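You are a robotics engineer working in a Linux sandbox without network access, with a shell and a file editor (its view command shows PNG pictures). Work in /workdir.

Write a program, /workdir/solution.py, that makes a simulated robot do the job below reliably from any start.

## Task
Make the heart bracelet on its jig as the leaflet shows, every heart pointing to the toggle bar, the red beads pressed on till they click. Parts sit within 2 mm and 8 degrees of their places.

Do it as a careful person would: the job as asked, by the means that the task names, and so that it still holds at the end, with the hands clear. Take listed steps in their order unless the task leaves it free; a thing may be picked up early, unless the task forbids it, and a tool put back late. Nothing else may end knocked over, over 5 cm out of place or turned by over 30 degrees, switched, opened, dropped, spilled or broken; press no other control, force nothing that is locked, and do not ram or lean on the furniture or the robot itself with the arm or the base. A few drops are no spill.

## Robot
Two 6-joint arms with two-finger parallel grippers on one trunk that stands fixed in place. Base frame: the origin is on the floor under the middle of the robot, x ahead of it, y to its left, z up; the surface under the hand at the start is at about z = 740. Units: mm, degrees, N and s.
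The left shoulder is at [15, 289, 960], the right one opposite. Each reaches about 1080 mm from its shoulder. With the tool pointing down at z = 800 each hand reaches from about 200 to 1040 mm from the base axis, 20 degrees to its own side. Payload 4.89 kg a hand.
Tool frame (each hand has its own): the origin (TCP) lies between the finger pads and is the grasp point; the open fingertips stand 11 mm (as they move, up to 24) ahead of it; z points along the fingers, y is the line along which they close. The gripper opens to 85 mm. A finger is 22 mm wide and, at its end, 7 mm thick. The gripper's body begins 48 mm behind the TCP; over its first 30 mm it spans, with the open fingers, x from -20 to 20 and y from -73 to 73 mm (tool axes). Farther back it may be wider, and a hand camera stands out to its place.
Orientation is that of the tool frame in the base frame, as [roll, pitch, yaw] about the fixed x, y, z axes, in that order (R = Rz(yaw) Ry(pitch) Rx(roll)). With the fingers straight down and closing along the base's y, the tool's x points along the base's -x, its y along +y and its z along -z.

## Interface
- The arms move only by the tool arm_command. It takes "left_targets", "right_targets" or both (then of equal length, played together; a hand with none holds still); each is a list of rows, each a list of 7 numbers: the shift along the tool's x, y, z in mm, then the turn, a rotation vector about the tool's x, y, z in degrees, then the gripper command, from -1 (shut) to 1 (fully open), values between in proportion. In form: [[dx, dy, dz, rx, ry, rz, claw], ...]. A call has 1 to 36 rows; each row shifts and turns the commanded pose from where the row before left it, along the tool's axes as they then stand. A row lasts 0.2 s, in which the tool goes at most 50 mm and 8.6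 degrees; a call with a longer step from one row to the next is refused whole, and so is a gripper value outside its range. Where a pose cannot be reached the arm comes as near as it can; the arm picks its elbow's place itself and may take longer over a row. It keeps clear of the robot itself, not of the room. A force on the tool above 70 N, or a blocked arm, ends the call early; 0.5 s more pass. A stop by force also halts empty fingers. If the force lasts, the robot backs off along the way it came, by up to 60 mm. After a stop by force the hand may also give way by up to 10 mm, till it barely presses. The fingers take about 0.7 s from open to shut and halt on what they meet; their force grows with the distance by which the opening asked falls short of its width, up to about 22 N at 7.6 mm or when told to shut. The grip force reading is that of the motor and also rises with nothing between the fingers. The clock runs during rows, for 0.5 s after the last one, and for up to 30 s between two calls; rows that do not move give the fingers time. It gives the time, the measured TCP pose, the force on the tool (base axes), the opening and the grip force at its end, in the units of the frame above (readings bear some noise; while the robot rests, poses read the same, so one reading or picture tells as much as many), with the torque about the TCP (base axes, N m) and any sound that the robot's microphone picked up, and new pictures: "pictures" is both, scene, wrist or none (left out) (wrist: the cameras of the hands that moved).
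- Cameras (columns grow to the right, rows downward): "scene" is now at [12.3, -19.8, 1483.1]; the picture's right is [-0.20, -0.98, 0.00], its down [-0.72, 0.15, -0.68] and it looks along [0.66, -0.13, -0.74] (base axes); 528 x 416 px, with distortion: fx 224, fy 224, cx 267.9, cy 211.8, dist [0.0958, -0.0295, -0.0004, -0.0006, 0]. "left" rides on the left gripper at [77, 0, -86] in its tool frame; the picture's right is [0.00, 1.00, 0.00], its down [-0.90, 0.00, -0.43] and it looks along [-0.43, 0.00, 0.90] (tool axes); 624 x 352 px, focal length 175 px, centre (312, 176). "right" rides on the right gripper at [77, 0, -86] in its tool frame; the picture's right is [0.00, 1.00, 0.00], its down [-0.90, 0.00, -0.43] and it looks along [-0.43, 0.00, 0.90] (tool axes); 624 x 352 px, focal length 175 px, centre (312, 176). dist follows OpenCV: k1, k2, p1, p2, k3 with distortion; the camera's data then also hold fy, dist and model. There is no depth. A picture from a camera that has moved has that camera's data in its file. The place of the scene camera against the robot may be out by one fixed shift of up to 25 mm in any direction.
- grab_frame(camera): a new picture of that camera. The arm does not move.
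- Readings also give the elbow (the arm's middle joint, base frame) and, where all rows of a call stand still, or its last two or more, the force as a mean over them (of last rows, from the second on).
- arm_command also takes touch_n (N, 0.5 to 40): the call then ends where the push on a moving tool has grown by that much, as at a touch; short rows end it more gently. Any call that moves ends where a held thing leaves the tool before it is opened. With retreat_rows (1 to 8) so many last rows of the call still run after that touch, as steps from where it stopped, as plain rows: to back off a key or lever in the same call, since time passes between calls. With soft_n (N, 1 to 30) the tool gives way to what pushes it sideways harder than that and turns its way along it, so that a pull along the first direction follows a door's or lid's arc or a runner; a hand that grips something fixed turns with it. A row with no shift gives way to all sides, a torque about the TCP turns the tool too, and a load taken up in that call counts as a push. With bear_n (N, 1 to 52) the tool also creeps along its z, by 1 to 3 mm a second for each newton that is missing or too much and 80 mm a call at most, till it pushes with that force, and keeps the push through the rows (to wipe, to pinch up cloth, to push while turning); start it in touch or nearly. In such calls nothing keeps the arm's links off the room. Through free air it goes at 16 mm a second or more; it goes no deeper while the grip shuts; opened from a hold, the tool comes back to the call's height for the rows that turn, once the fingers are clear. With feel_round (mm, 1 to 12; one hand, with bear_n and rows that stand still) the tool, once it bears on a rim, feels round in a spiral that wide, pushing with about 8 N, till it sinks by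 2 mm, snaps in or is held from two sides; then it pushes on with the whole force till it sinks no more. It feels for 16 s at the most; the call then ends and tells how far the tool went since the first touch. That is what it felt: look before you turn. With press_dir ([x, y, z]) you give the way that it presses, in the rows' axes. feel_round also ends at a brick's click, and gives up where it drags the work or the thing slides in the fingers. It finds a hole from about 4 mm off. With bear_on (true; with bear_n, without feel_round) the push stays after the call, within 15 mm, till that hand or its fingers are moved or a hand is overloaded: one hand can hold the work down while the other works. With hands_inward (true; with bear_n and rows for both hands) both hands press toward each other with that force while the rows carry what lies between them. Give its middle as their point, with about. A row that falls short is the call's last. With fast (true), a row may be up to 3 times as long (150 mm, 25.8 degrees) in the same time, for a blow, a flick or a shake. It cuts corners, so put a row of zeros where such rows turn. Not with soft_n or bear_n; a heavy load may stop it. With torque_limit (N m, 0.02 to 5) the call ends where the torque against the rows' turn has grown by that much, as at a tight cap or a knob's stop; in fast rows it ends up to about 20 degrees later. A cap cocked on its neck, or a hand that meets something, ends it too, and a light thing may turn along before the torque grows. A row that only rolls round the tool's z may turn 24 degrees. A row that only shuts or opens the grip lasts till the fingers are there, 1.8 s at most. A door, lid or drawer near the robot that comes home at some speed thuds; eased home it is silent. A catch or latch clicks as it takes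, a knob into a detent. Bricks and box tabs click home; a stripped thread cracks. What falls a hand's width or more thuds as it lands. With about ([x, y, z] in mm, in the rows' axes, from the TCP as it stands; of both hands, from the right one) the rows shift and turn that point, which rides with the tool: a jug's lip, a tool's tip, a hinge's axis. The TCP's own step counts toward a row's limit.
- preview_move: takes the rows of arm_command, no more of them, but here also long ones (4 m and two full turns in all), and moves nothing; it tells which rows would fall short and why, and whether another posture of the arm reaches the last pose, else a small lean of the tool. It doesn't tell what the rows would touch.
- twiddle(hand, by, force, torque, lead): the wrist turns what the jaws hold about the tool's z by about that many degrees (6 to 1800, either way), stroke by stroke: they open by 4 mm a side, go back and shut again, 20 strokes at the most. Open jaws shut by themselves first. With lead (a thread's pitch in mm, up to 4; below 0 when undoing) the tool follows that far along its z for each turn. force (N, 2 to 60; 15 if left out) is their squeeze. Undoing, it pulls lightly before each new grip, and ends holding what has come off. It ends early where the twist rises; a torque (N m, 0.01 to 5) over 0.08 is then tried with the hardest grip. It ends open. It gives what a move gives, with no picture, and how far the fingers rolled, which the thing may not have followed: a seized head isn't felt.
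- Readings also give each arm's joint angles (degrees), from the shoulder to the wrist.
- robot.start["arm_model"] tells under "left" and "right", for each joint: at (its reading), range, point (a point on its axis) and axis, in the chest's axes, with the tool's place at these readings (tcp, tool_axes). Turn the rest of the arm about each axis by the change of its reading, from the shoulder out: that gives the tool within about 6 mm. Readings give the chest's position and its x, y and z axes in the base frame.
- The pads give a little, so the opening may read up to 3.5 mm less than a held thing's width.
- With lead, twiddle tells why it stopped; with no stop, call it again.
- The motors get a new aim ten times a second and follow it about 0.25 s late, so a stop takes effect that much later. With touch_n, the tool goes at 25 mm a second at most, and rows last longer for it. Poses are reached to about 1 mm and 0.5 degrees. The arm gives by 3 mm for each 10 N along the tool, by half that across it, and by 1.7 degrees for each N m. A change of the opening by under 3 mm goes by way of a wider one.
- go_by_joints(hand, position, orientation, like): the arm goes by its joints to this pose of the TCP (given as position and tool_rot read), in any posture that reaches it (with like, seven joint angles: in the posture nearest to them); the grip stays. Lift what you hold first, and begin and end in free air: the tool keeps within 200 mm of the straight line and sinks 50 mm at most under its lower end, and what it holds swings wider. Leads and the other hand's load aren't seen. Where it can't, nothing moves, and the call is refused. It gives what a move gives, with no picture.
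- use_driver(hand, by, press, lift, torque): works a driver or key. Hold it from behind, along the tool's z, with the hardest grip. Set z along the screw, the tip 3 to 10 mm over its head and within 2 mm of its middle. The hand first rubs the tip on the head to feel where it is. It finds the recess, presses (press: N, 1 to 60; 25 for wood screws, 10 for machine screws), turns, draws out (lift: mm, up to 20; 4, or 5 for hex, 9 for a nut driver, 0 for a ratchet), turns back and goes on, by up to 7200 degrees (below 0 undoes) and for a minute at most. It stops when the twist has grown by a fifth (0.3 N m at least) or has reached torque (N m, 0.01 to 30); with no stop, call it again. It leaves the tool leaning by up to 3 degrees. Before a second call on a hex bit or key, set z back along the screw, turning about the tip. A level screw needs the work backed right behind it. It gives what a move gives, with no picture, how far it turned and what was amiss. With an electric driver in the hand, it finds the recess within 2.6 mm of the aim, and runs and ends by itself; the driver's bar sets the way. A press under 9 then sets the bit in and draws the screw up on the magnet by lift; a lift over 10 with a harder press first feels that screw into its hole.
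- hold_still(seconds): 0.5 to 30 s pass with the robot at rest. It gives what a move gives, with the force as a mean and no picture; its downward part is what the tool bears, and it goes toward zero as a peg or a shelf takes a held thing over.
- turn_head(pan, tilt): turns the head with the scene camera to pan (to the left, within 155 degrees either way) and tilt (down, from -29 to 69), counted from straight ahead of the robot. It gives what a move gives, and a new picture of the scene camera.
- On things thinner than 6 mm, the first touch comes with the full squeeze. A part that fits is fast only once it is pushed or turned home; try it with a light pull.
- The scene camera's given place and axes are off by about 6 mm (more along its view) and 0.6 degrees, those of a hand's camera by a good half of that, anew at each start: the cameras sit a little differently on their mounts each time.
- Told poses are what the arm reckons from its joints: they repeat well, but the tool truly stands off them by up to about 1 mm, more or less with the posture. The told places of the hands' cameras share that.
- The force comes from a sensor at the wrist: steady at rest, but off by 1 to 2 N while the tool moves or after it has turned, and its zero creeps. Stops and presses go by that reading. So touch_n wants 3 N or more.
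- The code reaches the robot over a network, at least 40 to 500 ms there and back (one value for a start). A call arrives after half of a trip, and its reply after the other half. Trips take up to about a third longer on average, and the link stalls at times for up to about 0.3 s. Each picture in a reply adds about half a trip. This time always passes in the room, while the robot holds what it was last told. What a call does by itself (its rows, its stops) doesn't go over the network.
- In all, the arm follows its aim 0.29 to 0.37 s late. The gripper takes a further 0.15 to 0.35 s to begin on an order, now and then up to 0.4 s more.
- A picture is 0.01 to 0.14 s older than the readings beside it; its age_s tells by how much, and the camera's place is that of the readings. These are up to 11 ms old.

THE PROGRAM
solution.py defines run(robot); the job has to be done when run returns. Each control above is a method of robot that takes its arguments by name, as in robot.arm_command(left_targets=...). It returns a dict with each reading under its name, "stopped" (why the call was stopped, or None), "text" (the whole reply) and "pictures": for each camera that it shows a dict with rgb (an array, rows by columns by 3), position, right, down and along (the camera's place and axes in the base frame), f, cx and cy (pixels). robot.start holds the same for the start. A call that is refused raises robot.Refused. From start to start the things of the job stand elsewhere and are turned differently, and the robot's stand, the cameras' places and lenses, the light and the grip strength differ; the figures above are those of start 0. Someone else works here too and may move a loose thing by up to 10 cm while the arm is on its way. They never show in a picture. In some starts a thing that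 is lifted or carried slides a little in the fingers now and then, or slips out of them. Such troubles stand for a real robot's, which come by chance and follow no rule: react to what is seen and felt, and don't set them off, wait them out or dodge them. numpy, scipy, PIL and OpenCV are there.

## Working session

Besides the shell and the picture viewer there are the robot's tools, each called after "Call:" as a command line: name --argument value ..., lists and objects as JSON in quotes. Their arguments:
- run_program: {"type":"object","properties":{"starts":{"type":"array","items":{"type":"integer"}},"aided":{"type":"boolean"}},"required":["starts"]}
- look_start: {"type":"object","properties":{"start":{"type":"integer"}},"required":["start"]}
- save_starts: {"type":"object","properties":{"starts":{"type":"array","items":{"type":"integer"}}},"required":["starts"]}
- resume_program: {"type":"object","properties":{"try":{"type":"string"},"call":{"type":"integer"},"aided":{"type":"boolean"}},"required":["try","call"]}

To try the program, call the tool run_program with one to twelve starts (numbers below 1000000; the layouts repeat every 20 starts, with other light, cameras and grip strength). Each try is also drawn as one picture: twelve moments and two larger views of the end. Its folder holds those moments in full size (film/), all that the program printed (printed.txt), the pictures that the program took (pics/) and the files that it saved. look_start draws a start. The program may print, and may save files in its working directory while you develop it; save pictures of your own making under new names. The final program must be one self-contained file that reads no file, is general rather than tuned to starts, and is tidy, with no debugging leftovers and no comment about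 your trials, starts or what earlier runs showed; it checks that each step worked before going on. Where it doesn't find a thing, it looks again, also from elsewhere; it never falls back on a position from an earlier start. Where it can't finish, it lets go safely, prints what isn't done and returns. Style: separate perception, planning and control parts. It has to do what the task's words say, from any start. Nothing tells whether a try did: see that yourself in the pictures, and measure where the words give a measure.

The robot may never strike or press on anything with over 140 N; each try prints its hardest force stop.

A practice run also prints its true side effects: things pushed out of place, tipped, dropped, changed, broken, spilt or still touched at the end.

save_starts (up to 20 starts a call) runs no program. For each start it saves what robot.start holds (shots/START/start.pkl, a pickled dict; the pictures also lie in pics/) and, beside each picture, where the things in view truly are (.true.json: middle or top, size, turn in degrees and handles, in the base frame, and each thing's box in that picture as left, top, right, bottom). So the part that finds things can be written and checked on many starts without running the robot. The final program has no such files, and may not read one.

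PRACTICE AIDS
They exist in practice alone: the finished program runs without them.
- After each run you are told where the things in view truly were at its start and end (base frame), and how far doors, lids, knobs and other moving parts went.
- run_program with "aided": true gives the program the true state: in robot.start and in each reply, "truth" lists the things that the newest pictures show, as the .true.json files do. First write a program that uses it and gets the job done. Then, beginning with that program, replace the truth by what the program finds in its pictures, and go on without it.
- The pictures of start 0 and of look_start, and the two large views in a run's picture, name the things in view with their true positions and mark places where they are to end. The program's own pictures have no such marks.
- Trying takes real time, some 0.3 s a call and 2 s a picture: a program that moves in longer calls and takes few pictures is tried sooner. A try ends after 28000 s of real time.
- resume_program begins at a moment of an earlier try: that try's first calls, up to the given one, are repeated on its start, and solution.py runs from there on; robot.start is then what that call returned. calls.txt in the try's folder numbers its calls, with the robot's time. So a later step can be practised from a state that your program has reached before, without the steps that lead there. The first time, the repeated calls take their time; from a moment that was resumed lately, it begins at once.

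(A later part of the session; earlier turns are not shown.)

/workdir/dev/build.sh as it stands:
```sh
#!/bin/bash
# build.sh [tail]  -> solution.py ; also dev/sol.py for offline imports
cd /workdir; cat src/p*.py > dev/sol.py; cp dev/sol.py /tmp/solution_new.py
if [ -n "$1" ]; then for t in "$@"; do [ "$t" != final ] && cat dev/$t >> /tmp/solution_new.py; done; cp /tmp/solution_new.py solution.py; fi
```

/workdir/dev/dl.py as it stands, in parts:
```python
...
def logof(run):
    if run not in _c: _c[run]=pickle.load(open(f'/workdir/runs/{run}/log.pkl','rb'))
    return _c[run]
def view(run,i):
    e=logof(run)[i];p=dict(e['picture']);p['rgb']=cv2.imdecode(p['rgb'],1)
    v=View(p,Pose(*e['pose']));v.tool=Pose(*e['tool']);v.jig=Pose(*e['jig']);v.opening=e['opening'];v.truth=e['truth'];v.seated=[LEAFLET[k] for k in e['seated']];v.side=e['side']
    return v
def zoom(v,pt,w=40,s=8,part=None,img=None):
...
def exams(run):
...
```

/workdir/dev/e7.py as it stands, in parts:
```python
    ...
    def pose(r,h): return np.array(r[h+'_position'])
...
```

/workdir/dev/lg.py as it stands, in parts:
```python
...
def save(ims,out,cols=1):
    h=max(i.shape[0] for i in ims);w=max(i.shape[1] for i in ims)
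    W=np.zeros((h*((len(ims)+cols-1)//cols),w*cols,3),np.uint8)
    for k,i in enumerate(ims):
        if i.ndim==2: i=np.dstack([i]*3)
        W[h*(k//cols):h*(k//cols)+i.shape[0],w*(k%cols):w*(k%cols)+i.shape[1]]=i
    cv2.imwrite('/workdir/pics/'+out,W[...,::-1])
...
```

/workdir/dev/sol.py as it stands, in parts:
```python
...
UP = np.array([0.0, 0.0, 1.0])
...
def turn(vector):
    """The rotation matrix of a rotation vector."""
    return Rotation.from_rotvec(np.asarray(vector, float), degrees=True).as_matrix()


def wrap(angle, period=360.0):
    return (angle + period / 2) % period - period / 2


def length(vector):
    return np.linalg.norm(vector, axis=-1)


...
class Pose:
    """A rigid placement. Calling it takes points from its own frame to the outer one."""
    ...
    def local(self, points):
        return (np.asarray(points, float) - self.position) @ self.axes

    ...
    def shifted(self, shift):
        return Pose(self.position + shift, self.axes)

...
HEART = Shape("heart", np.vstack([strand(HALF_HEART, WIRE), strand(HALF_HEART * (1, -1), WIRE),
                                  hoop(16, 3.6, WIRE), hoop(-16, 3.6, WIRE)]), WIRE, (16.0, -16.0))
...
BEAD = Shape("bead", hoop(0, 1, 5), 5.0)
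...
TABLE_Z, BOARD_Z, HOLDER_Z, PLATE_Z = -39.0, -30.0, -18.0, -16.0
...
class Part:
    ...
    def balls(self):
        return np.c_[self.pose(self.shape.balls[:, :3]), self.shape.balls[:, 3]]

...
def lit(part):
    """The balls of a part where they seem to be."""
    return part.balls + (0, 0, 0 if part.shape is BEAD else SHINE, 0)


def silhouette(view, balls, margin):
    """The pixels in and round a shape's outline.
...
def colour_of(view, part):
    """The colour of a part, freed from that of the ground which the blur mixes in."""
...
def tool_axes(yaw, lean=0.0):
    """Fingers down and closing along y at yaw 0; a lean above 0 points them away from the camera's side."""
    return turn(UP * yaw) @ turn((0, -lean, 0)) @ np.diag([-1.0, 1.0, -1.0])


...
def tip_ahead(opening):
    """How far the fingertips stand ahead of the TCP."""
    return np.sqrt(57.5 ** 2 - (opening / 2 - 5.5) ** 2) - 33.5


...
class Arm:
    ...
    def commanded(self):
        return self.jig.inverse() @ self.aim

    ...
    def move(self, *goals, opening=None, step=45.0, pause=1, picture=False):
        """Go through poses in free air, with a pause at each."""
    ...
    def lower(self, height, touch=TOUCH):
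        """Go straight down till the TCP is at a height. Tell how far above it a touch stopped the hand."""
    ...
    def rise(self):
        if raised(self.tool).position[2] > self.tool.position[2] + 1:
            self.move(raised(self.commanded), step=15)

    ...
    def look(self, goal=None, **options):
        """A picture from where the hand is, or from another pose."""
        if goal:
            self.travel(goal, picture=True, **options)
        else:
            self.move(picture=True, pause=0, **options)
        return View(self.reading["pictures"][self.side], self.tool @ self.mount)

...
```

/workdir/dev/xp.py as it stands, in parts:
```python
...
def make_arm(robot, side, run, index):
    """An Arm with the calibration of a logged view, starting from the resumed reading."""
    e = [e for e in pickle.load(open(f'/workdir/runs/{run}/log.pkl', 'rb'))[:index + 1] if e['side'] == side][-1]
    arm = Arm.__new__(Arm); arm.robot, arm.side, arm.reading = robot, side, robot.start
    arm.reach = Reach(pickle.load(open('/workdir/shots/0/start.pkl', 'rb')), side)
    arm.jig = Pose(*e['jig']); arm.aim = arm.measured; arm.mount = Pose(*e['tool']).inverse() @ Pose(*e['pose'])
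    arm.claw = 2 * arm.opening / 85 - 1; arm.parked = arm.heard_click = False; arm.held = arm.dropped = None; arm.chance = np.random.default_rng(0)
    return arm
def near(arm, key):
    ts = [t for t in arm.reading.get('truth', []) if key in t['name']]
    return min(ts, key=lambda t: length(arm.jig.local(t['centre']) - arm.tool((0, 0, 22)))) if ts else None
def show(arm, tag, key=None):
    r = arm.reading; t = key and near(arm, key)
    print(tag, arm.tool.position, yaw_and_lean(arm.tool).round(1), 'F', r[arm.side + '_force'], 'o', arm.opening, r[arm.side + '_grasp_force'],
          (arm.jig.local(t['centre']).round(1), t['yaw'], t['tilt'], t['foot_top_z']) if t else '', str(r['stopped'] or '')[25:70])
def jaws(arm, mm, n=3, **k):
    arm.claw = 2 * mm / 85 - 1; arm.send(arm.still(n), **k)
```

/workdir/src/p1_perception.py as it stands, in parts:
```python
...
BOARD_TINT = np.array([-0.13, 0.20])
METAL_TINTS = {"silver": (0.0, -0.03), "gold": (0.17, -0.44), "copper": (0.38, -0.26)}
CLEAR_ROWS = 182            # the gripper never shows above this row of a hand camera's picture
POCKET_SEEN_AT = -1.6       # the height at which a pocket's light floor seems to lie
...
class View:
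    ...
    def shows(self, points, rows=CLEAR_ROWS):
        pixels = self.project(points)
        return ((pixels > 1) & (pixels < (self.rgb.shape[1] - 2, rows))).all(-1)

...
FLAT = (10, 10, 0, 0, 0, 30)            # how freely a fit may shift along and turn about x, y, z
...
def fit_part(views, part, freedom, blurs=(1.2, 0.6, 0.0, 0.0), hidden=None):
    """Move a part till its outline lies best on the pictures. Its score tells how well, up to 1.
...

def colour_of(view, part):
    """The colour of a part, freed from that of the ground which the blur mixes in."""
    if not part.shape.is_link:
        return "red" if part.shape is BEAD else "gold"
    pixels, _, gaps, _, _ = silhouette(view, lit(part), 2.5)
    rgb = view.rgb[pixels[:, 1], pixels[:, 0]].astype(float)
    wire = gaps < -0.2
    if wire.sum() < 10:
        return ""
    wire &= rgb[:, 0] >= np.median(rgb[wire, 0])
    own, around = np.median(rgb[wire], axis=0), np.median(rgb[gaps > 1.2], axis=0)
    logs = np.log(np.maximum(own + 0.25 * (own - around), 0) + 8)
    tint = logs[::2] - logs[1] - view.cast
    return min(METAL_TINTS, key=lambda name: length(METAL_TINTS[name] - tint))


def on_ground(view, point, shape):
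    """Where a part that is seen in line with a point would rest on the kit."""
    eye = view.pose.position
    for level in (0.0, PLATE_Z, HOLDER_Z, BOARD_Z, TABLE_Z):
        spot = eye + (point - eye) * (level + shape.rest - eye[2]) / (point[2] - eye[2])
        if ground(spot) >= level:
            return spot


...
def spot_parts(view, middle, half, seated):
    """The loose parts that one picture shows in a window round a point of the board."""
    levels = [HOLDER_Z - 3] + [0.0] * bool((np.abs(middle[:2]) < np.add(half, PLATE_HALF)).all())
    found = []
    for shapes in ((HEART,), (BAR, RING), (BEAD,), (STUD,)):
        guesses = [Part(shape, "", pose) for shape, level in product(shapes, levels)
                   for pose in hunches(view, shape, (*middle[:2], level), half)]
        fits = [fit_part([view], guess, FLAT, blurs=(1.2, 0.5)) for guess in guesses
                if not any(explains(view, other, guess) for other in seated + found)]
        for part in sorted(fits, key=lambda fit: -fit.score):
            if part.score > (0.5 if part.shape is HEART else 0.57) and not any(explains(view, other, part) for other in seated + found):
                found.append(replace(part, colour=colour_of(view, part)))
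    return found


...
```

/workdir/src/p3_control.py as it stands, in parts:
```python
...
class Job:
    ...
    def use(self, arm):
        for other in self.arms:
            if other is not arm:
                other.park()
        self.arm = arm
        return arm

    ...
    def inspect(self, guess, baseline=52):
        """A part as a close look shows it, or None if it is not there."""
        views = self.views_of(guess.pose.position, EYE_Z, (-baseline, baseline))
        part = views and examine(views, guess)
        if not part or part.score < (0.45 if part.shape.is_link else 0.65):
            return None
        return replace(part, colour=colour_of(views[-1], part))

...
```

Call:
resume_program --try "014_start3" --call 172 --aided true

```text
start 3: the program ran to its end; ended at 405 s after 45 calls; force stops 0; side effects: none; picture: runs/017_start3/film.png
truly, at the start (base frame, mm): link stud middle [635.0, -140.0, 765.0], turned -90.0 degrees; link stud middle [635.0, -176.0, 765.0], turned -90.0 degrees; link stud middle [635.0, -248.0, 765.0], turned -90.0 degrees; gold heart link middle [715.0, 305.0, 762.0], turned -180.0 degrees; copper heart link middle [715.0, 245.0, 762.0], turned -180.0 degrees; silver heart link middle [715.0, 185.0, 762.0], turned -180.0 degrees; copper heart link middle [635.0, 275.0, 762.0], turned -180.0 degrees; gold heart link middle [635.0, 215.0, 762.0], turned -180.0 degrees; toggle bar middle [637.0, 155.0, 762.0], turned -180.0 degrees; toggle ring middle [635.0, 335.0, 762.0], turned 180.0 degrees; cap bead middle [715.0, -140.0, 766.0], turned -90.0 degrees; cap bead middle [715.0, -184.0, 766.0], turned -33.0 degrees; cap bead middle [715.0, -212.0, 766.0], turned -90.0 degrees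; cap bead middle [715.0, -248.0, 766.0], turned -90.0 degrees; cap bead middle [715.0, -284.0, 766.0], turned -90.0 degrees; cap bead middle [715.0, -320.0, 766.0], turned -90.0 degrees
truly, at the end (base frame, mm): link stud middle [690.0, 100.0, 783.0], turned -90.0 degrees; link stud middle [690.0, 68.0, 783.0], turned -90.0 degrees; link stud middle [690.0, 36.0, 783.0], turned -89.0 degrees; gold heart link middle [596.0, 19.0, 750.0], turned -85.0 degrees; copper heart link middle [715.0, 245.0, 762.0], turned 180.0 degrees; silver heart link middle [715.0, 185.0, 762.0], turned 180.0 degrees; copper heart link middle [635.0, 275.0, 762.0], turned 180.0 degrees; gold heart link middle [635.0, 215.0, 762.0], turned 180.0 degrees; toggle bar middle [637.0, 155.0, 762.0], turned -180.0 degrees; cap bead middle [715.0, -140.0, 766.0], turned -90.0 degrees; bracelet jig middle [690.0, 20.0, 765.0], turned -90.0 degrees; work board middle [700.0, 20.0, 750.0], turned -90.0 degrees; teal t-shirt middle [537.0, -770.0, 762.0], its own corners (two of the hem, then the upper outer ends) [[486.0, -793.0, 743.0], [541.0, -764.0, 742.0], [569.0, -832.0, 741.0], [493.0, -655.0, 741.0]], the middle of its top edge [582.0, -735.0, 742.0], 22% lying open; leaflet middle [970.0, 20.0, 873.0], turned -90.0 degrees
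1.05 -28.9 ] 93.95230642934425
on top [-94.11  -0.87  -4.4 ] [-86.1   0.1] F [-0.4, 0.1, 0.0] o 0.0 16.1 (array([-94. ,  -1. , -29.4]), -86.0, 0, [749.0, 751.0]) 
pressed [-94.11  -0.87  -4.5 ] [-86.1   0.1] F [-0.4, 0.3, 2.5] o 0.0 16.2 (array([-94. ,  -1. , -29.4]), -86.0, 0, [749.0, 751.0]) 
dragged [-109.11   -1.26   -4.4 ] [-86.1   0.1] F [1.3, 0.4, 2.6] o 0.0 21.0 (array([-94. ,  -1. , -29.4]), -86.0, 0, [749.0, 751.0]) 
up [-109.41   -1.1    44.5 ] [-86.1   0.1] F [-0.2, 0.2, -0.4] o 0.0 20.9 (array([-94. ,  -1. , -29.4]), -86.0, 0, [749.0, 751.0]) 
touch -50 [-93.82  -3.81  -6.6 ] [-93.71  -3.67  -7.4 ] [-86. -50.] F [-0.2, -0.1, 0.8] o 37.9 0.6  nd): the force on the tool changed by as much
closed [-93.81  -3.87  -6.6 ] [-86. -50.] F [-1.9, -0.9, 2.5] o 28.8 25.8 (array([-94. ,  -1. , -29.4]), -86.0, 0, [749.0, 751.0]) 
lifted [-93.61  -3.78   2.7 ] [-86. -50.] F [-0.1, -0.1, -0.9] o 28.8 25.1 (array([-94. ,  -1.1, -20.4]), -86.0, 0, [758.0, 760.0]) 
let go [-93.81  -3.72  45.7 ] [-86. -50.] F [0.0, -0.4, -0.5] o 40.5 0.0 (array([-94. ,  -1. , -29.4]), -86.0, 0, [749.0, 751.0]) 
touch -62 [-93.5   -8.43  -9.35] [-93.42  -8.97  -9.91] [-86.  -62.1] F [-0.5, 0.7, 0.5] o 38.4 0.1  nd): the force on the tool changed by as much
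closed [-93.62  -9.17  -9.51] [-86.  -62.1] F [-1.4, -0.2, 1.8] o 28.8 25.9 (array([-94. ,  -1. , -29.4]), -85.0, 0, [749.0, 752.0]) 
lifted [-93.62  -8.27   0.29] [-86.  -62.1] F [0.0, 0.5, -0.2] o 28.8 26.3 (array([-94. ,  -0.1, -19.4]), -85.0, 0, [759.0, 761.0]) 
let go [-93.52  -8.11  43.09] [-85.9 -62.1] F [-0.5, 0.0, -0.4] o 39.6 0.2 (array([-94. ,  -1. , -29.4]), -85.0, 0, [749.0, 751.0]) 
touch -70 [-93.14 -11.13 -11.7 ] [-93.42 -11.37  -9.21] [-85.2 -69.9] F [-0.3, 0.6, 0.7] o 37.7 0.1  nd): the force on the tool changed by as much
closed [-93.42 -11.37  -9.21] [-85.2 -69.9] F [-0.4, 0.0, 0.1] o 0.0 21.2 (array([-94. ,  -1. , -29.4]), -85.0, 0, [749.0, 751.0]) 
lifted [-93.72 -11.37   0.69] [-85.2 -69.9] F [-0.3, -0.3, -0.1] o 0.0 21.0 (array([-94. ,  -1. , -29.4]), -85.0, 0, [749.0, 751.0]) 
let go [-93.72 -10.51  43.59] [-85.2 -69.9] F [-0.7, -0.1, -0.4] o 40.0 0.0 (array([-94. ,  -1. , -29.4]), -85.0, 0, [749.0, 751.0]) 
............................................................................................................................................................................................................................................................................................................
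```

```bash
cd /workdir; cat > dev/x1.py <<'EOF'
def heart(arm):
    t = near(arm, 'heart link'); c = arm.jig.local(t['centre']); return Pose((c[0], c[1], BOARD_Z + 1.1), yaw=t['yaw'] + 180 - arm.jig.yaw)
def run(robot):
    arm = make_arm(robot, 'left', '014_start3', 56)
    arm.rise(); arm.look(); H = heart(arm); print('.' * 400); print(H.position, H.yaw)
    for lean, off in ((-28, 0), (-36, 0), (-43, 0), (-43, 3), (-43, -3), (36, 0), (43, 0)):
        H = heart(arm); yaw = wrap(H.yaw, 180)
        axes = tool_axes(yaw, lean)
        low = min(((x, 0, tip_ahead(29)) for x in (-11, 11)), key=lambda p: (axes @ p)[2])
        spot = H((6.5, 0, 0)) + turn(UP * yaw)[:, 0] * (1.5 * np.sign(lean) + off)
        T = Pose(np.r_[spot[:2], BOARD_Z] - axes @ low, axes)
        arm.move(T.shifted(UP * 50), opening=38); arm.move(T.shifted(UP * 8)); arm.lower(T.position[2] - 5); show(arm, f'touch {lean} {off} {T.position}')
        jaws(arm, 0); show(arm, 'closed')
        try: arm.move(arm.commanded.shifted(UP * 10), step=5)
        except Mishap as m: print(m)
        arm.look(); show(arm, 'lifted', 'heart link')
        cv2.imwrite(f'l{lean}_{off}.png', arm.reading['pictures']['left']['rgb'][..., ::-1])
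        arm.move(arm.commanded.shifted(-UP * 7)); jaws(arm, 40); arm.move(arm.commanded.shifted(UP * 50)); arm.look()
    print('.' * 2000)
EOF
dev/build.sh xp.py x1.py
```

```text
(no output)
```

Call:
resume_program --try "014_start3" --call 172 --aided true

```text
start 3: the program ran to its end; ended at 448 s after 72 calls; force stops 0; side effects: none; picture: runs/018_start3/film.png
truly, at the start (base frame, mm): link stud middle [635.0, -140.0, 765.0], turned -90.0 degrees; link stud middle [635.0, -176.0, 765.0], turned -90.0 degrees; link stud middle [635.0, -248.0, 765.0], turned -90.0 degrees; gold heart link middle [715.0, 305.0, 762.0], turned -180.0 degrees; copper heart link middle [715.0, 245.0, 762.0], turned -180.0 degrees; silver heart link middle [715.0, 185.0, 762.0], turned -180.0 degrees; copper heart link middle [635.0, 275.0, 762.0], turned -180.0 degrees; gold heart link middle [635.0, 215.0, 762.0], turned -180.0 degrees; toggle bar middle [637.0, 155.0, 762.0], turned -180.0 degrees; toggle ring middle [635.0, 335.0, 762.0], turned 180.0 degrees; cap bead middle [715.0, -140.0, 766.0], turned -90.0 degrees; cap bead middle [715.0, -184.0, 766.0], turned -33.0 degrees; cap bead middle [715.0, -212.0, 766.0], turned -90.0 degrees; cap bead middle [715.0, -248.0, 766.0], turned -90.0 degrees; cap bead middle [715.0, -284.0, 766.0], turned -90.0 degrees; cap bead middle [715.0, -320.0, 766.0], turned -90.0 degrees
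truly, at the end (base frame, mm): link stud middle [690.0, 100.0, 783.0], turned -90.0 degrees; link stud middle [690.0, 68.0, 783.0], turned -90.0 degrees; link stud middle [690.0, 36.0, 783.0], turned -89.0 degrees; link stud middle [690.0, 4.0, 783.0], turned -89.0 degrees; link stud middle [690.0, -28.0, 783.0], turned -89.0 degrees; link stud middle [690.0, -60.0, 783.0], turned -88.0 degrees; gold heart link middle [602.0, 20.0, 750.0], turned -85.0 degrees; silver heart link middle [715.0, 185.0, 762.0], turned 180.0 degrees; bracelet jig middle [690.0, 20.0, 765.0], turned -90.0 degrees; work board middle [700.0, 20.0, 750.0], turned -90.0 degrees; teal t-shirt middle [537.0, -770.0, 762.0], its own corners (two of the hem, then the upper outer ends) [[486.0, -793.0, 743.0], [541.0, -764.0, 742.0], [569.0, -832.0, 741.0], [493.0, -655.0, 741.0]], the middle of its top edge [582.0, -735.0, 742.0], 22% lying open; leaflet middle [970.0, 20.0, 873.0], turned -90.0 degrees
red one
lifted [-88.7   10.42   1.21] [-85.   36.1] F [0.5, 0.3, -0.4] o 0.0 19.3 (array([-88. ,   0.9, -29.4]), -85.0, 0, [749.0, 751.0]) 
touch 43 0 [-89.12  13.74  -5.46] [-89.2   13.93  -6.39] [-85.   42.9] F [0.1, -0.4, 0.8] o 37.9 0.0  nd): the force on the tool changed by as much
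closed [-89.4   14.43  -5.29] [-85.   42.9] F [-1.0, 0.9, 3.0] o 28.4 25.6  
lifted [-89.4   13.62   3.71] [-85.   42.9] F [0.0, -0.1, -0.3] o 28.4 26.0 (array([-88. ,  -0.1, -20.4]), -85.0, 0, [758.0, 760.0]) 
................................................................................................................................................................................................................................................................................................................................................................................................................................................................................................................................................................................................................................................................................................................................................................................................................................................................................................................................................................................................................................................................................................................................................................................................................................................................................................................................................................................................................................................................................................................................................................................................................................................................................................................................................................................................................................................................................................................................................................................................................................................................................
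```

```bash
cd /workdir; cut -c1-170 runs/018_start3/printed.txt
```

```text
..........................................................................................................................................................................
[-94.01  -1.05 -28.9 ] 93.95230642934425
touch -28 0 [-94.48   5.72  -4.27] [-94.5    5.23  -5.  ] [-86.1 -28. ] F [-0.5, 0.1, 0.4] o 37.9 0.1  nd): the force on the tool changed by as much
closed [-94.61   4.93  -4.1 ] [-86.1 -27.9] F [-1.1, -0.8, 2.1] o 28.4 26.0  
stopped in row 4 (left hand): the held thing left the tool; the commanded pose is now the measured one
lifted [-94.6    6.03   1.51] [-86.1 -28. ] F [-0.4, -0.6, -0.1] o 0.0 21.0 (array([-91. ,  -1. , -29.4]), -87.0, 0, [749.0, 751.0]) 
touch -36 0 [-91.18   2.16  -4.69] [-91.31   2.03  -5.3 ] [-87.  -35.8] F [-0.1, 0.1, 0.7] o 37.9 0.0  nd): the force on the tool changed by as much
closed [-91.01   1.33  -4.7 ] [-87.  -35.8] F [0.6, -0.8, 2.1] o 28.8 25.9  
lifted [-91.31   2.42   4.3 ] [-87.  -35.8] F [-0.1, 0.2, -1.2] o 28.8 25.8 (array([-91. ,  -0.1, -20.4]), -87.0, 0, [758.0, 760.0]) 
touch -43 0 [-91.02   0.11  -5.46] [-91.01  -0.17  -6.2 ] [-87.  -43.1] F [-0.1, 0.6, 0.1] o 38.4 0.1  nd): the force on the tool changed by as much
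closed [-90.81  -0.37  -5.6 ] [-87.  -43.1] F [1.0, 0.4, 2.2] o 28.4 26.0  
lifted [-91.11   0.62   3.3 ] [-86.9 -43.1] F [-0.1, 0.2, -0.3] o 28.4 26.2 (array([-91. ,   0.9, -20.4]), -86.0, 0, [758.0, 760.0]) 
touch -43 3 [-90.86  -2.89  -5.46] [-90.71  -2.87  -6.2 ] [-87.1 -43. ] F [0.1, -0.3, 1.3] o 38.4 0.0  nd): the force on the tool changed by as much
closed [-90.61  -3.87  -3.5 ] [-87.  -42.9] F [-1.2, -1.5, 6.6] o 0.0 15.6  
stopped in row 4 (left hand): the held thing left the tool; the commanded pose is now the measured one
lifted [-90.61  -2.78   0.7 ] [-87.1 -43. ] F [0.1, -0.8, 0.0] o 0.0 21.0 (array([-90. ,   0.9, -29.4]), -85.0, 0, [749.0, 751.0]) 
touch -43 -3 [-88.28   4.1   -5.46] [-88.61   3.83  -6.2 ] [-84.9 -42.9] F [0.1, -0.4, 1.3] o 37.7 0.0  nd): the force on the tool changed by as much
closed [-88.41   3.53  -5.5 ] [-84.9 -42.9] F [-0.5, 0.0, 3.1] o 27.6 25.9  
lifted [-88.51   3.62   3.4 ] [-85.  -42.9] F [0.3, -0.3, -0.7] o 27.6 25.5 (array([-88. ,   0.9, -20.4]), -85.0, 0, [758.0, 760.0]) 
touch 36 0 [-88.85  10.7   -4.69] [-89.1   10.53  -5.59] [-85.   36.1] F [0.0, 0.0, 0.8] o 38.4 0.4  nd): the force on the tool changed by as much
closed [-88.7   10.72  -2.89] [-85.   36.2] F [-0.4, 2.0, 6.7] o 0.0 15.5  
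stopped in row 4 (left hand): the held thing left the tool; the commanded pose is now the measured one
lifted [-88.7   10.42   1.21] [-85.   36.1] F [0.5, 0.3, -0.4] o 0.0 19.3 (array([-88. ,   0.9, -29.4]), -85.0, 0, [749.0, 751.0]) 
touch 43 0 [-89.12  13.74  -5.46] [-89.2   13.93  -6.39] [-85.   42.9] F [0.1, -0.4, 0.8] o 37.9 0.0  nd): the force on the tool changed by as much
closed [-89.4   14.43  -5.29] [-85.   42.9] F [-1.0, 0.9, 3.0] o 28.4 25.6  
lifted [-89.4   13.62   3.71] [-85.   42.9] F [0.0, -0.1, -0.3] o 28.4 26.0 (array([-88. ,  -0.1, -20.4]), -85.0, 0, [758.0, 760.0]) 
..........................................................................................................................................................................
```

```bash
cd /workdir; dev/build.sh; cat > dev/c1.py <<'EOF'
from dl import *
ims=[]
for run in ('012_start0','012_start3','014_start0','014_start3','014_start900001','014_start900010'):
    for i,g,r,t in exams(run):
        if r.shape is not HEART or r.score<0.45: continue
        v=view(run,i)
        pixels,_,gaps,_,_=silhouette(v,lit(r),2.5)
        rgb=v.rgb[pixels[:,1],pixels[:,0]].astype(float);wire=gaps<-0.2
        wire&=rgb[:,0]>=np.median(rgb[wire,0])
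        own,around=np.median(rgb[wire],0),np.median(rgb[gaps>1.2],0)
        logs=np.log(np.maximum(own+0.25*(own-around),0)+8);tint=logs[::2]-logs[1]-v.cast
        print(run,i,r.pose.position,'own',own,'around',around,'cast',v.cast,tint,colour_of(v,r))
        ims.append(zoom(v,r.pose.position,60,3))
lg.save(ims[:40],'c.png',8)
EOF
cd dev; python3 c1.py
```

```text
014_start3 53 [ 25.4 284.9 -16.9] own [177. 138.  89.] around [42. 38. 40.] cast [ 0.11 -0.05] [ 0.14 -0.4 ] gold
014_start3 56 [-94.   -0.8 -28.9] own [181. 151. 111.] around [54. 53. 62.] cast [ 0.1  -0.04] [ 0.09 -0.29] gold
014_start3 72 [-92.3  -1.4 -28.9] own [221. 196. 144.] around [62. 60. 68.] cast [ 0.1  -0.04] [ 0.02 -0.29] gold
014_start3 88 [-92.4  -1.7 -28.9] own [222. 188. 140.] around [61. 60. 68.] cast [ 0.1  -0.04] [ 0.07 -0.27] gold
014_start3 104 [-96.4  -2.5 -28.9] own [223.5 191.5 147. ] around [60. 59. 67.] cast [ 0.1  -0.04] [ 0.06 -0.24] silver
014_start3 120 [-96.3  -2.6 -28.9] own [255. 236. 183.] around [71. 69. 79.] cast [ 0.1  -0.04] [-0.02 -0.23] silver
014_start3 122 [-54.7 194.8 -16.9] own [178. 143.  93.] around [38. 34. 35.] cast [ 0.1  -0.05] [ 0.11 -0.39] gold
014_start3 127 [ 0.1 64.1  1.1] own [196. 153. 101.] around [70. 62. 59.] cast [ 0.1  -0.05] [ 0.15 -0.38] gold
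014_start3 129 [-96.2  -2.5 -28.9] own [192.  158.5 113. ] around [60. 59. 68.] cast [ 0.1  -0.04] [ 0.1  -0.33] gold
014_start3 131 [ 25.1 164.8 -16.9] own [200. 184. 172.] around [48. 46. 49.] cast [ 0.11 -0.05] [-0.03 -0.02] silver
014_start3 143 [ 0.1 64.   1.1] own [197.  162.5 112.5] around [64. 56. 52.] cast [ 0.1  -0.05] [ 0.09 -0.33] gold
014_start3 153 [-96.3  -2.7 -28.9] own [171. 140. 101.] around [53. 52. 60.] cast [ 0.1  -0.04] [ 0.11 -0.31] gold
014_start3 156 [-96.3  -2.7 -28.9] own [190. 157. 114.] around [56. 54. 63.] cast [ 0.1  -0.04] [ 0.1  -0.31] gold
014_start3 163 [-96.4  -2.8 -28.9] own [183.  153.5 112.5] around [54. 53. 62.] cast [ 0.1  -0.04] [ 0.08 -0.3 ] gold
014_start3 169 [-96.1  -2.8 -28.9] own [255. 244. 204.] around [73. 75. 90.] cast [ 0.06 -0.  ] [-0.01 -0.2 ] silver
014_start3 181 [ 0.  64.   1.1] own [191. 156. 107.] around [62.5 55.  51.5] cast [ 0.1  -0.05] [ 0.1  -0.34] gold
014_start3 183 [-94.7  -2.9 -28.9] own [183.  149.5 113.5] around [53. 51. 59.] cast [ 0.1  -0.04] [ 0.11 -0.26] gold
014_start3 187 [-94.6  -3.1 -28.9] own [188.  157.5 111. ] around [55. 54. 62.] cast [ 0.1  -0.04] [ 0.08 -0.34] gold
014_start3 190 [-94.9  -3.2 -28.9] own [192. 161. 117.] around [56. 55. 63.] cast [ 0.1  -0.04] [ 0.08 -0.3 ] gold
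014_start3 194 [-94.8  -3.2 -28.9] own [178. 146. 109.] around [53. 52. 60.] cast [ 0.1  -0.04] [ 0.1  -0.28] gold
014_start3 223 [ 0.2 64.1  1.1] own [194. 156. 111.] around [65. 57. 53.] cast [ 0.1  -0.05] [ 0.11 -0.3 ] gold
014_start3 235 [ 0.1 64.1  1.1] own [198.5 163.  116.5] around [63. 55. 52.] cast [ 0.1  -0.05] [ 0.09 -0.3 ] gold
014_start3 239 [-94.8  -3.  -28.9] own [203. 169. 127.] around [60. 59. 68.] cast [ 0.1  -0.04] [ 0.09 -0.27] gold
014_start3 242 [-94.8  -3.2 -28.9] own [175.  143.5 103.5] around [53. 52. 60.] cast [ 0.1  -0.04] [ 0.1  -0.31] gold
014_start3 249 [-94.8  -3.  -28.9] own [182.5 150.5 111.5] around [55. 54. 62.] cast [ 0.1  -0.04] [ 0.1  -0.28] gold
014_start3 275 [-0.  64.1  1.1] own [172. 136.  94.] around [58.  51.  47.5] cast [ 0.1  -0.05] [ 0.13 -0.33] gold
014_start3 287 [ 0.2 64.1  1.1] own [204. 168. 117.] around [70. 61. 57.] cast [ 0.1  -0.05] [ 0.09 -0.32] gold
014_start3 291 [-94.6  -3.1 -28.9] own [184. 151. 110.] around [57. 55. 64.] cast [ 0.1  -0.04] [ 0.1 -0.3] gold
014_start3 299 [-94.8  -3.  -28.9] own [209.5 175.  129.5] around [62. 61. 70.] cast [ 0.1  -0.04] [ 0.09 -0.29] gold
014_start3 325 [ 0.2 64.   1.1] own [191. 155. 108.] around [63. 54. 51.] cast [ 0.1  -0.05] [ 0.1  -0.32] gold
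014_start3 337 [ 0.  64.1  1.1] own [207. 171. 115.] around [67. 59. 55.] cast [ 0.1  -0.05] [ 0.08 -0.36] gold
014_start3 341 [-94.7  -3.2 -28.9] own [188. 155. 111.] around [54. 52. 61.] cast [ 0.1  -0.04] [ 0.1  -0.32] gold
014_start3 344 [-94.8  -3.1 -28.9] own [182. 151. 109.] around [51. 50. 58.] cast [ 0.1  -0.04] [ 0.09 -0.31] gold
014_start3 351 [-94.7  -3.  -28.9] own [201.5 167.5 121.5] around [61. 60. 69.] cast [ 0.1  -0.04] [ 0.09 -0.31] gold
014_start3 377 [ 0.  63.9  1.1] own [210.  170.  118.5] around [65. 57. 53.] cast [ 0.1  -0.05] [ 0.11 -0.32] gold
014_start3 389 [ 0.  63.9  1.1] own [193. 153. 107.] around [60. 52. 49.] cast [ 0.1  -0.05] [ 0.13 -0.32] gold
014_start3 393 [-94.9  -3.  -28.9] own [181.5 149.  113. ] around [55. 54. 62.] cast [ 0.1  -0.04] [ 0.1  -0.26] gold
014_start3 396 [-94.8  -3.  -28.9] own [200. 162. 120.] around [61. 59. 68.] cast [ 0.1  -0.04] [ 0.12 -0.29] gold
014_start3 403 [-94.7  -3.1 -28.9] own [187. 155. 109.] around [56. 54. 63.] cast [ 0.1  -0.04] [ 0.09 -0.34] gold
014_start3 429 [ 0.1 64.1  1.1] own [194. 161. 114.] around [62. 54. 51.] cast [ 0.1  -0.05] [ 0.08 -0.3 ] gold
014_start3 441 [ 0.1 64.   1.1] own [206. 166. 115.] around [68. 59. 56.] cast [ 0.1  -0.05] [ 0.11 -0.33] gold
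014_start900001 104 [ 25.2 285.  -16.9] own [133.5 108.   66. ] around [29. 26. 25.] cast [-0.    0.05] [ 0.21 -0.53] gold
014_start900001 109 [-0.4 63.8  1.1] own [167. 140.  90.] around [51. 48. 49.] cast [-0.01  0.06] [ 0.19 -0.52] gold
014_start900001 111 [ 25.  165.1 -16.9] own [140. 139. 137.] around [26. 27. 31.] cast [-0.    0.05] [ 0.01 -0.07] silver
014_start900001 116 [-0.  -0.1  1.1] own [168. 167. 165.] around [51. 51. 55.] cast [-0.01  0.06] [ 0.02 -0.08] silver
014_start900001 118 [-54.8 195.1 -16.9] own [169. 141.  87.] around [32.  31.  28.5] cast [-0.01  0.05] [ 0.19 -0.53] gold
014_start900001 127 [-0.2 63.9  1.1] own [173. 150.  97.] around [50. 48. 46.] cast [-0.01  0.06] [ 0.15 -0.5 ] gold
014_start900001 129 [ 0.1 -0.3  1.1] own [159. 157. 156.] around [49.5 50.  52.5] cast [-0.01  0.06] [ 0.03 -0.07] silver
014_start900001 132 [-33.1 -63.5 -14.9] own [178. 162. 130.] around [76. 74. 72.] cast [-0.01  0.06] [ 0.11 -0.29] gold
014_start900001 140 [-0.2 64.1  1.1] own [164. 139.  89.] around [48.  45.  43.5] cast [-0.01  0.06] [ 0.17 -0.51] gold
014_start900001 142 [ 0.1 -0.3  1.1] own [159. 160. 162.] around [50. 50. 54.] cast [-0.01  0.06] [ 0.01 -0.05] silver
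014_start900001 144 [-32.6 -66.  -14.9] own [179. 161. 115.] around [72. 71. 68.] cast [-0.01  0.06] [ 0.12 -0.41] gold
014_start900001 152 [-0.2 64.   1.1] own [155.5 134.   85. ] around [45. 42. 40.] cast [-0.01  0.06] [ 0.16 -0.52] gold
014_start900001 154 [ 0.2 -0.3  1.1] own [170.  169.5 167.5] around [53. 54. 57.] cast [-0.01  0.06] [ 0.02 -0.08] silver
014_start900001 156 [-32.1 -63.5 -14.9] own [169.5 150.  108.5] around [68.  67.  65.5] cast [-0.01  0.06] [ 0.14 -0.4 ] gold
014_start900001 164 [-0.3 63.9  1.1] own [165. 143.  93.] around [49.  46.  44.5] cast [-0.01  0.06] [ 0.15 -0.5 ] gold
014_start900001 166 [ 0.1 -0.3  1.1] own [181. 179. 178.] around [56. 56. 60.] cast [-0.01  0.06] [ 0.02 -0.07] silver
014_start900001 168 [-31.8 -63.3 -14.9] own [185.  160.5 119. ] around [73. 71. 72.] cast [-0.01  0.06] [ 0.16 -0.38] gold
014_start900001 176 [-0.3 63.8  1.1] own [166.5 144.5  94. ] around [48. 45. 44.] cast [-0.01  0.06] [ 0.15 -0.5 ] gold
014_start900001 178 [ 0.2 -0.1  1.1] own [182. 181. 180.] around [57. 57. 61.] cast [-0.01  0.06] [ 0.02 -0.07] silver
014_start900001 180 [-31.6 -60.2 -14.9] own [175.  155.  115.5] around [74. 72. 72.] cast [-0.01  0.06] [ 0.14 -0.37] gold
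014_start900001 188 [-0.2 63.8  1.1] own [159. 138.  88.] around [46. 42. 41.] cast [-0.01  0.06] [ 0.15 -0.52] gold
014_start900001 190 [ 0.1 -0.3  1.1] own [175. 174. 174.] around [55. 56. 59.] cast [-0.01  0.06] [ 0.02 -0.06] silver
014_start900001 192 [-31.6 -58.6 -14.9] own [164. 146. 106.] around [67.  65.5 64. ] cast [-0.01  0.06] [ 0.13 -0.4 ] gold
014_start900001 200 [-0.2 63.9  1.1] own [174.5 152.   98. ] around [52.5 48.  47. ] cast [-0.01  0.06] [ 0.14 -0.51] gold
014_start900001 202 [ 0.  -0.1  1.1] own [164. 165. 161.] around [52. 52. 55.] cast [-0.01  0.06] [ 0.01 -0.09] silver
014_start900010 73 [ 25.1 284.7 -16.9] own [182.5 148.5 104.5] around [50. 50. 58.] cast [0.06 0.  ] [ 0.15 -0.38] gold
014_start900010 91 [-55.  195.  -16.9] own [197. 162. 118.] around [59. 60. 70.] cast [0.05 0.01] [ 0.15 -0.36] gold
014_start900010 96 [-0.2 64.5  1.1] own [190. 153. 106.] around [62. 58. 59.] cast [0.06 0.01] [ 0.16 -0.39] gold
014_start900010 98 [ 24.9 165.  -16.9] own [255. 255. 255.] around [63. 66. 73.] cast [0.06 0.  ] [-0.06 -0.01] silver
014_start900010 110 [-0.2 64.5  1.1] own [212. 172. 123.] around [67. 62. 64.] cast [0.06 0.01] [ 0.15 -0.36] gold
014_start900010 122 [-55.3 255.  -16.9] own [170. 119.  99.] around [51. 51. 61.] cast [0.05 0.01] [ 0.31 -0.22] copper
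014_start900010 127 [ 25.1 224.9 -16.9] own [181.5 122.  100. ] around [57. 57. 70.] cast [0.06 0.  ] [ 0.35 -0.24] copper
014_start900010 150 [-0.3 64.4  1.1] own [206.5 168.  114.5] around [68. 63. 65.] cast [0.06 0.  ] [ 0.15 -0.41] gold
014_start900010 162 [-0.3 64.4  1.1] own [219. 180. 126.] around [71. 66. 67.] cast [0.06 0.  ] [ 0.14 -0.38] gold
014_start900010 182 [-55.1 255.  -16.9] own [170. 116.  96.] around [51. 51. 60.] cast [0.05 0.01] [ 0.34 -0.23] copper
014_start900010 188 [ 24.9 224.8 -16.9] own [159.  106.5  84.5] around [48. 48. 59.] cast [0.06 0.01] [ 0.35 -0.27] copper
014_start900010 200 [-0.2 64.3  1.1] own [210. 170. 122.] around [69. 64. 65.] cast [0.06 0.  ] [ 0.15 -0.35] gold
014_start900010 212 [-0.2 64.4  1.1] own [203.5 165.5 115. ] around [67. 62. 64.] cast [0.06 0.01] [ 0.15 -0.39] gold
014_start900010 246 [-0.2 64.3  1.1] own [207.  168.5 117. ] around [68. 62. 64.] cast [0.06 0.01] [ 0.15 -0.39] gold
014_start900010 258 [-0.3 64.4  1.1] own [226. 190. 134.] around [76. 70. 72.] cast [0.06 0.  ] [ 0.12 -0.37] gold
014_start900010 278 [-55.1 254.8 -16.9] own [154. 104.  85.] around [50. 50. 60.] cast [0.05 0.01] [ 0.35 -0.25] copper
014_start900010 284 [ 25.1 224.9 -16.9] own [179. 128. 106.] around [54. 54. 65.] cast [0.06 0.  ] [ 0.28 -0.22] copper
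014_start900010 296 [-0.2 64.3  1.1] own [217. 178. 128.] around [71. 66. 68.] cast [0.06 0.  ] [ 0.14 -0.35] gold
014_start900010 308 [-0.2 64.3  1.1] own [198. 165. 116.] around [67. 62. 63.] cast [0.06 0.01] [ 0.12 -0.38] gold
014_start900010 332 [ 24.8 224.9 -16.9] own [172. 119.  98.] around [51. 50. 60.] cast [0.06 0.01] [ 0.32 -0.23] copper
014_start900010 344 [-0.3 64.4  1.1] own [190.  156.5 109.5] around [63. 58. 59.] cast [0.06 0.01] [ 0.14 -0.38] gold
014_start900010 356 [-0.2 64.4  1.1] own [211.5 173.  122. ] around [72. 67. 68.] cast [0.06 0.  ] [ 0.14 -0.37] gold
014_start900010 376 [-55.1 254.7 -16.9] own [175.  122.5 100.5] around [55. 54. 65.] cast [0.05 0.01] [ 0.31 -0.24] copper
014_start900010 382 [ 24.8 224.9 -16.9] own [160. 110.  87.] around [48. 48. 59.] cast [0.06 0.01] [ 0.32 -0.28] copper
014_start900010 394 [-0.2 64.1  1.1] own [217. 181. 129.] around [70.5 65.  66. ] cast [0.06 0.  ] [ 0.12 -0.36] gold
014_start900010 406 [-0.2 64.5  1.1] own [212. 175. 121.] around [71. 66. 68.] cast [0.06 0.  ] [ 0.13 -0.4 ] gold
```

View /workdir/pics/c.png

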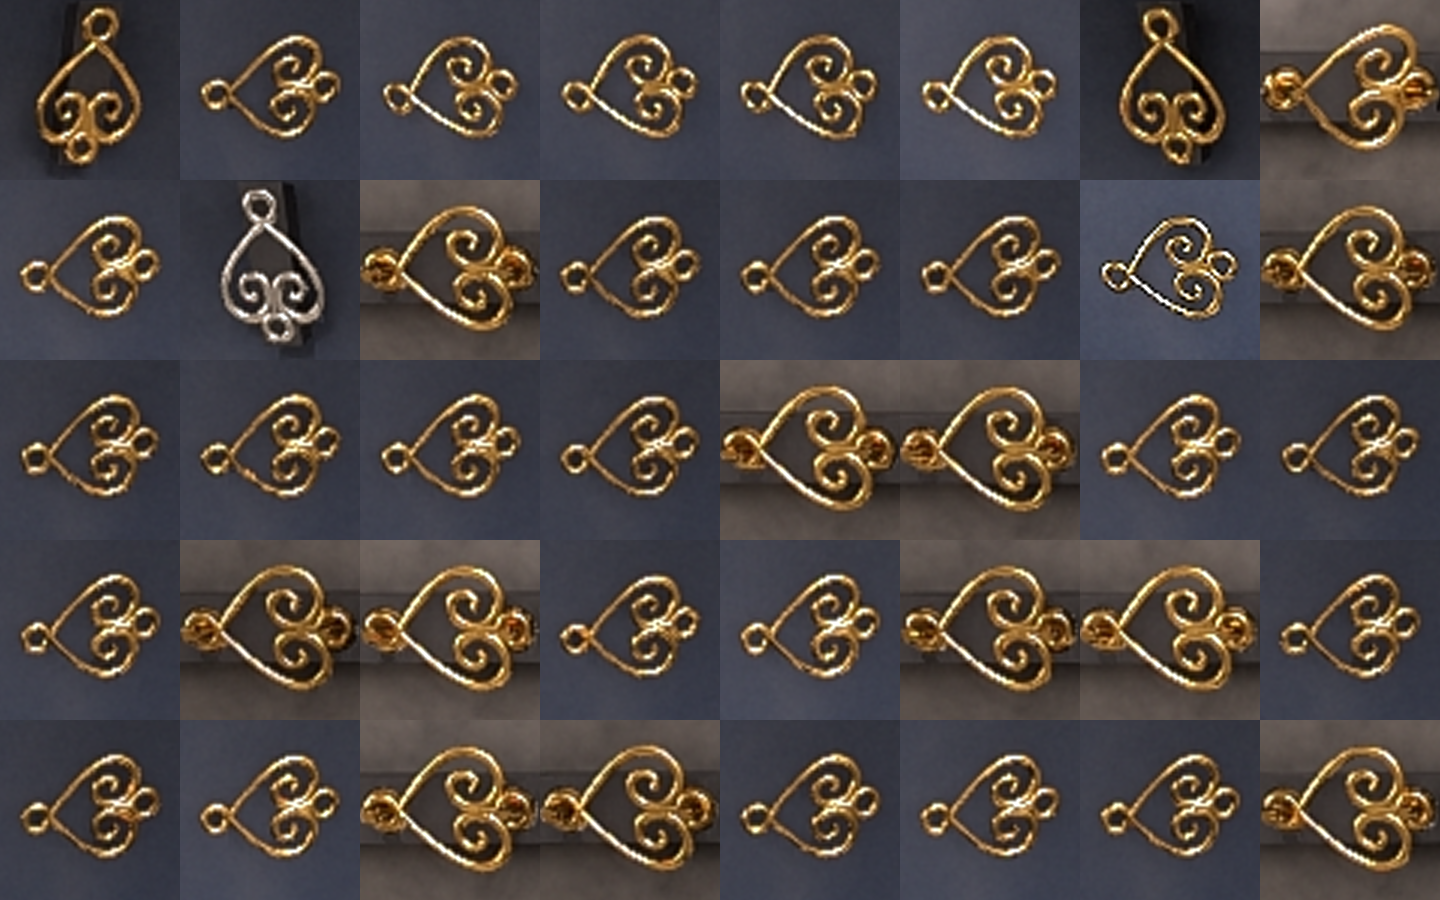

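```bash
cd /workdir; python3 - <<'EOF'
import re
p=open('src/p1_perception.py').read()
p=p.replace('''METAL_TINTS = {"silver": (0.0, -0.03), "gold": (0.17, -0.44), "copper": (0.38, -0.26)}\n''','')
old=p[p.index('def colour_of'):p.index('def on_ground')]
new='''def metal_tint(view, part):
    """The tint of a link's wire, without its glints and freed from the ground that the blur mixes in."""
    pixels, _, gaps, _, _ = silhouette(view, lit(part), 2.5)
    rgb = view.rgb[pixels[:, 1], pixels[:, 0]].astype(float)
    wire = rgb[(gaps < -0.2) & (rgb[:, 0] < 250)]
    if len(wire) < 10:
        return np.zeros(2)
    own, around = np.median(wire[wire[:, 0] >= np.median(wire[:, 0])], axis=0), np.median(rgb[gaps > 1.2], axis=0)
    logs = np.log(np.maximum(own + 0.25 * (own - around), 0) + 8)
    return logs[::2] - logs[1] - view.cast


def colour_of(views, part):
    if part.shape is not HEART:
        return "red" if part.shape is BEAD else "gold"
    redness, blueness = np.mean([metal_tint(view, part) for view in views], axis=0)
    return "silver" if redness - blueness < 0.19 else "copper" if redness > -0.75 * blueness else "gold"


'''
p=p.replace(old,new).replace('colour=colour_of(view, part)','colour=colour_of([view], part)')
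open('src/p1_perception.py','w').write(p)
p=open('src/p3_control.py').read()
p=p.replace('colour_of(views[-1], part)','colour_of(views, part)')
open('src/p3_control.py','w').write(p)
EOF
dev/build.sh; cat > dev/c1.py <<'EOF'
from dl import *
import matplotlib; matplotlib.use('Agg')
EOF
cat > dev/c1.py <<'EOF'
from dl import *
homes={'gold':[(25,285),(-55,195)],'silver':[(25,165)],'copper':[(25,225),(-55,255)]}
res={k:[] for k in homes}
for run in ('012_start0','012_start3','014_start0','014_start3','014_start900001','014_start900010'):
    n=len(logof(run))
    for i in range(7,n,1 if n<100 else 3):
        v=view(run,i)
        if v.pose.position[2]<120: continue
        for c,pl in homes.items():
            for x,y in pl:
                g=Part(HEART,c,Pose((x,y,-16.9)))
                if not v.shows(g.balls[:,:3]).all() or length((v.pose.position-g.pose.position)[:2])>150: continue
                f=fit_part([v],g,FLAT,blurs=(1.2,.5))
                if f.score>0.5: res[c].append((*metal_tint(v,f),colour_of([v],f)==c,v.pose.position[2]))
    for i,g,r,t in exams(run):
        if r.shape is HEART and r.score>.45 and r.pose.position[2]<-20: res['gold'].append((*metal_tint(view(run,i),r),colour_of([view(run,i)],r)=='gold',0))
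for c,r in res.items():
    r=np.array(r);print(c,len(r),r[:,2].mean(),'r-b',np.percentile(r[:,0]-r[:,1],(0,5,50,95,100)),'ratio',np.percentile(-r[:,0]/np.minimum(r[:,1],-.01),(0,5,50,95,100)))
EOF
cd dev; python3 c1.py
```

```text
gold 62 1.0 r-b [0.29 0.35 0.48 0.73 0.78] ratio [0.15 0.22 0.37 0.44 0.49]
silver 67 1.0 r-b [-0.03  0.01  0.04  0.08  0.1 ] ratio [-3.54 -0.7  -0.13  0.26  0.46]
copper 126 1.0 r-b [0.34 0.46 0.6  0.69 0.87] ratio [0.83 1.15 1.36 1.72 1.96]
```

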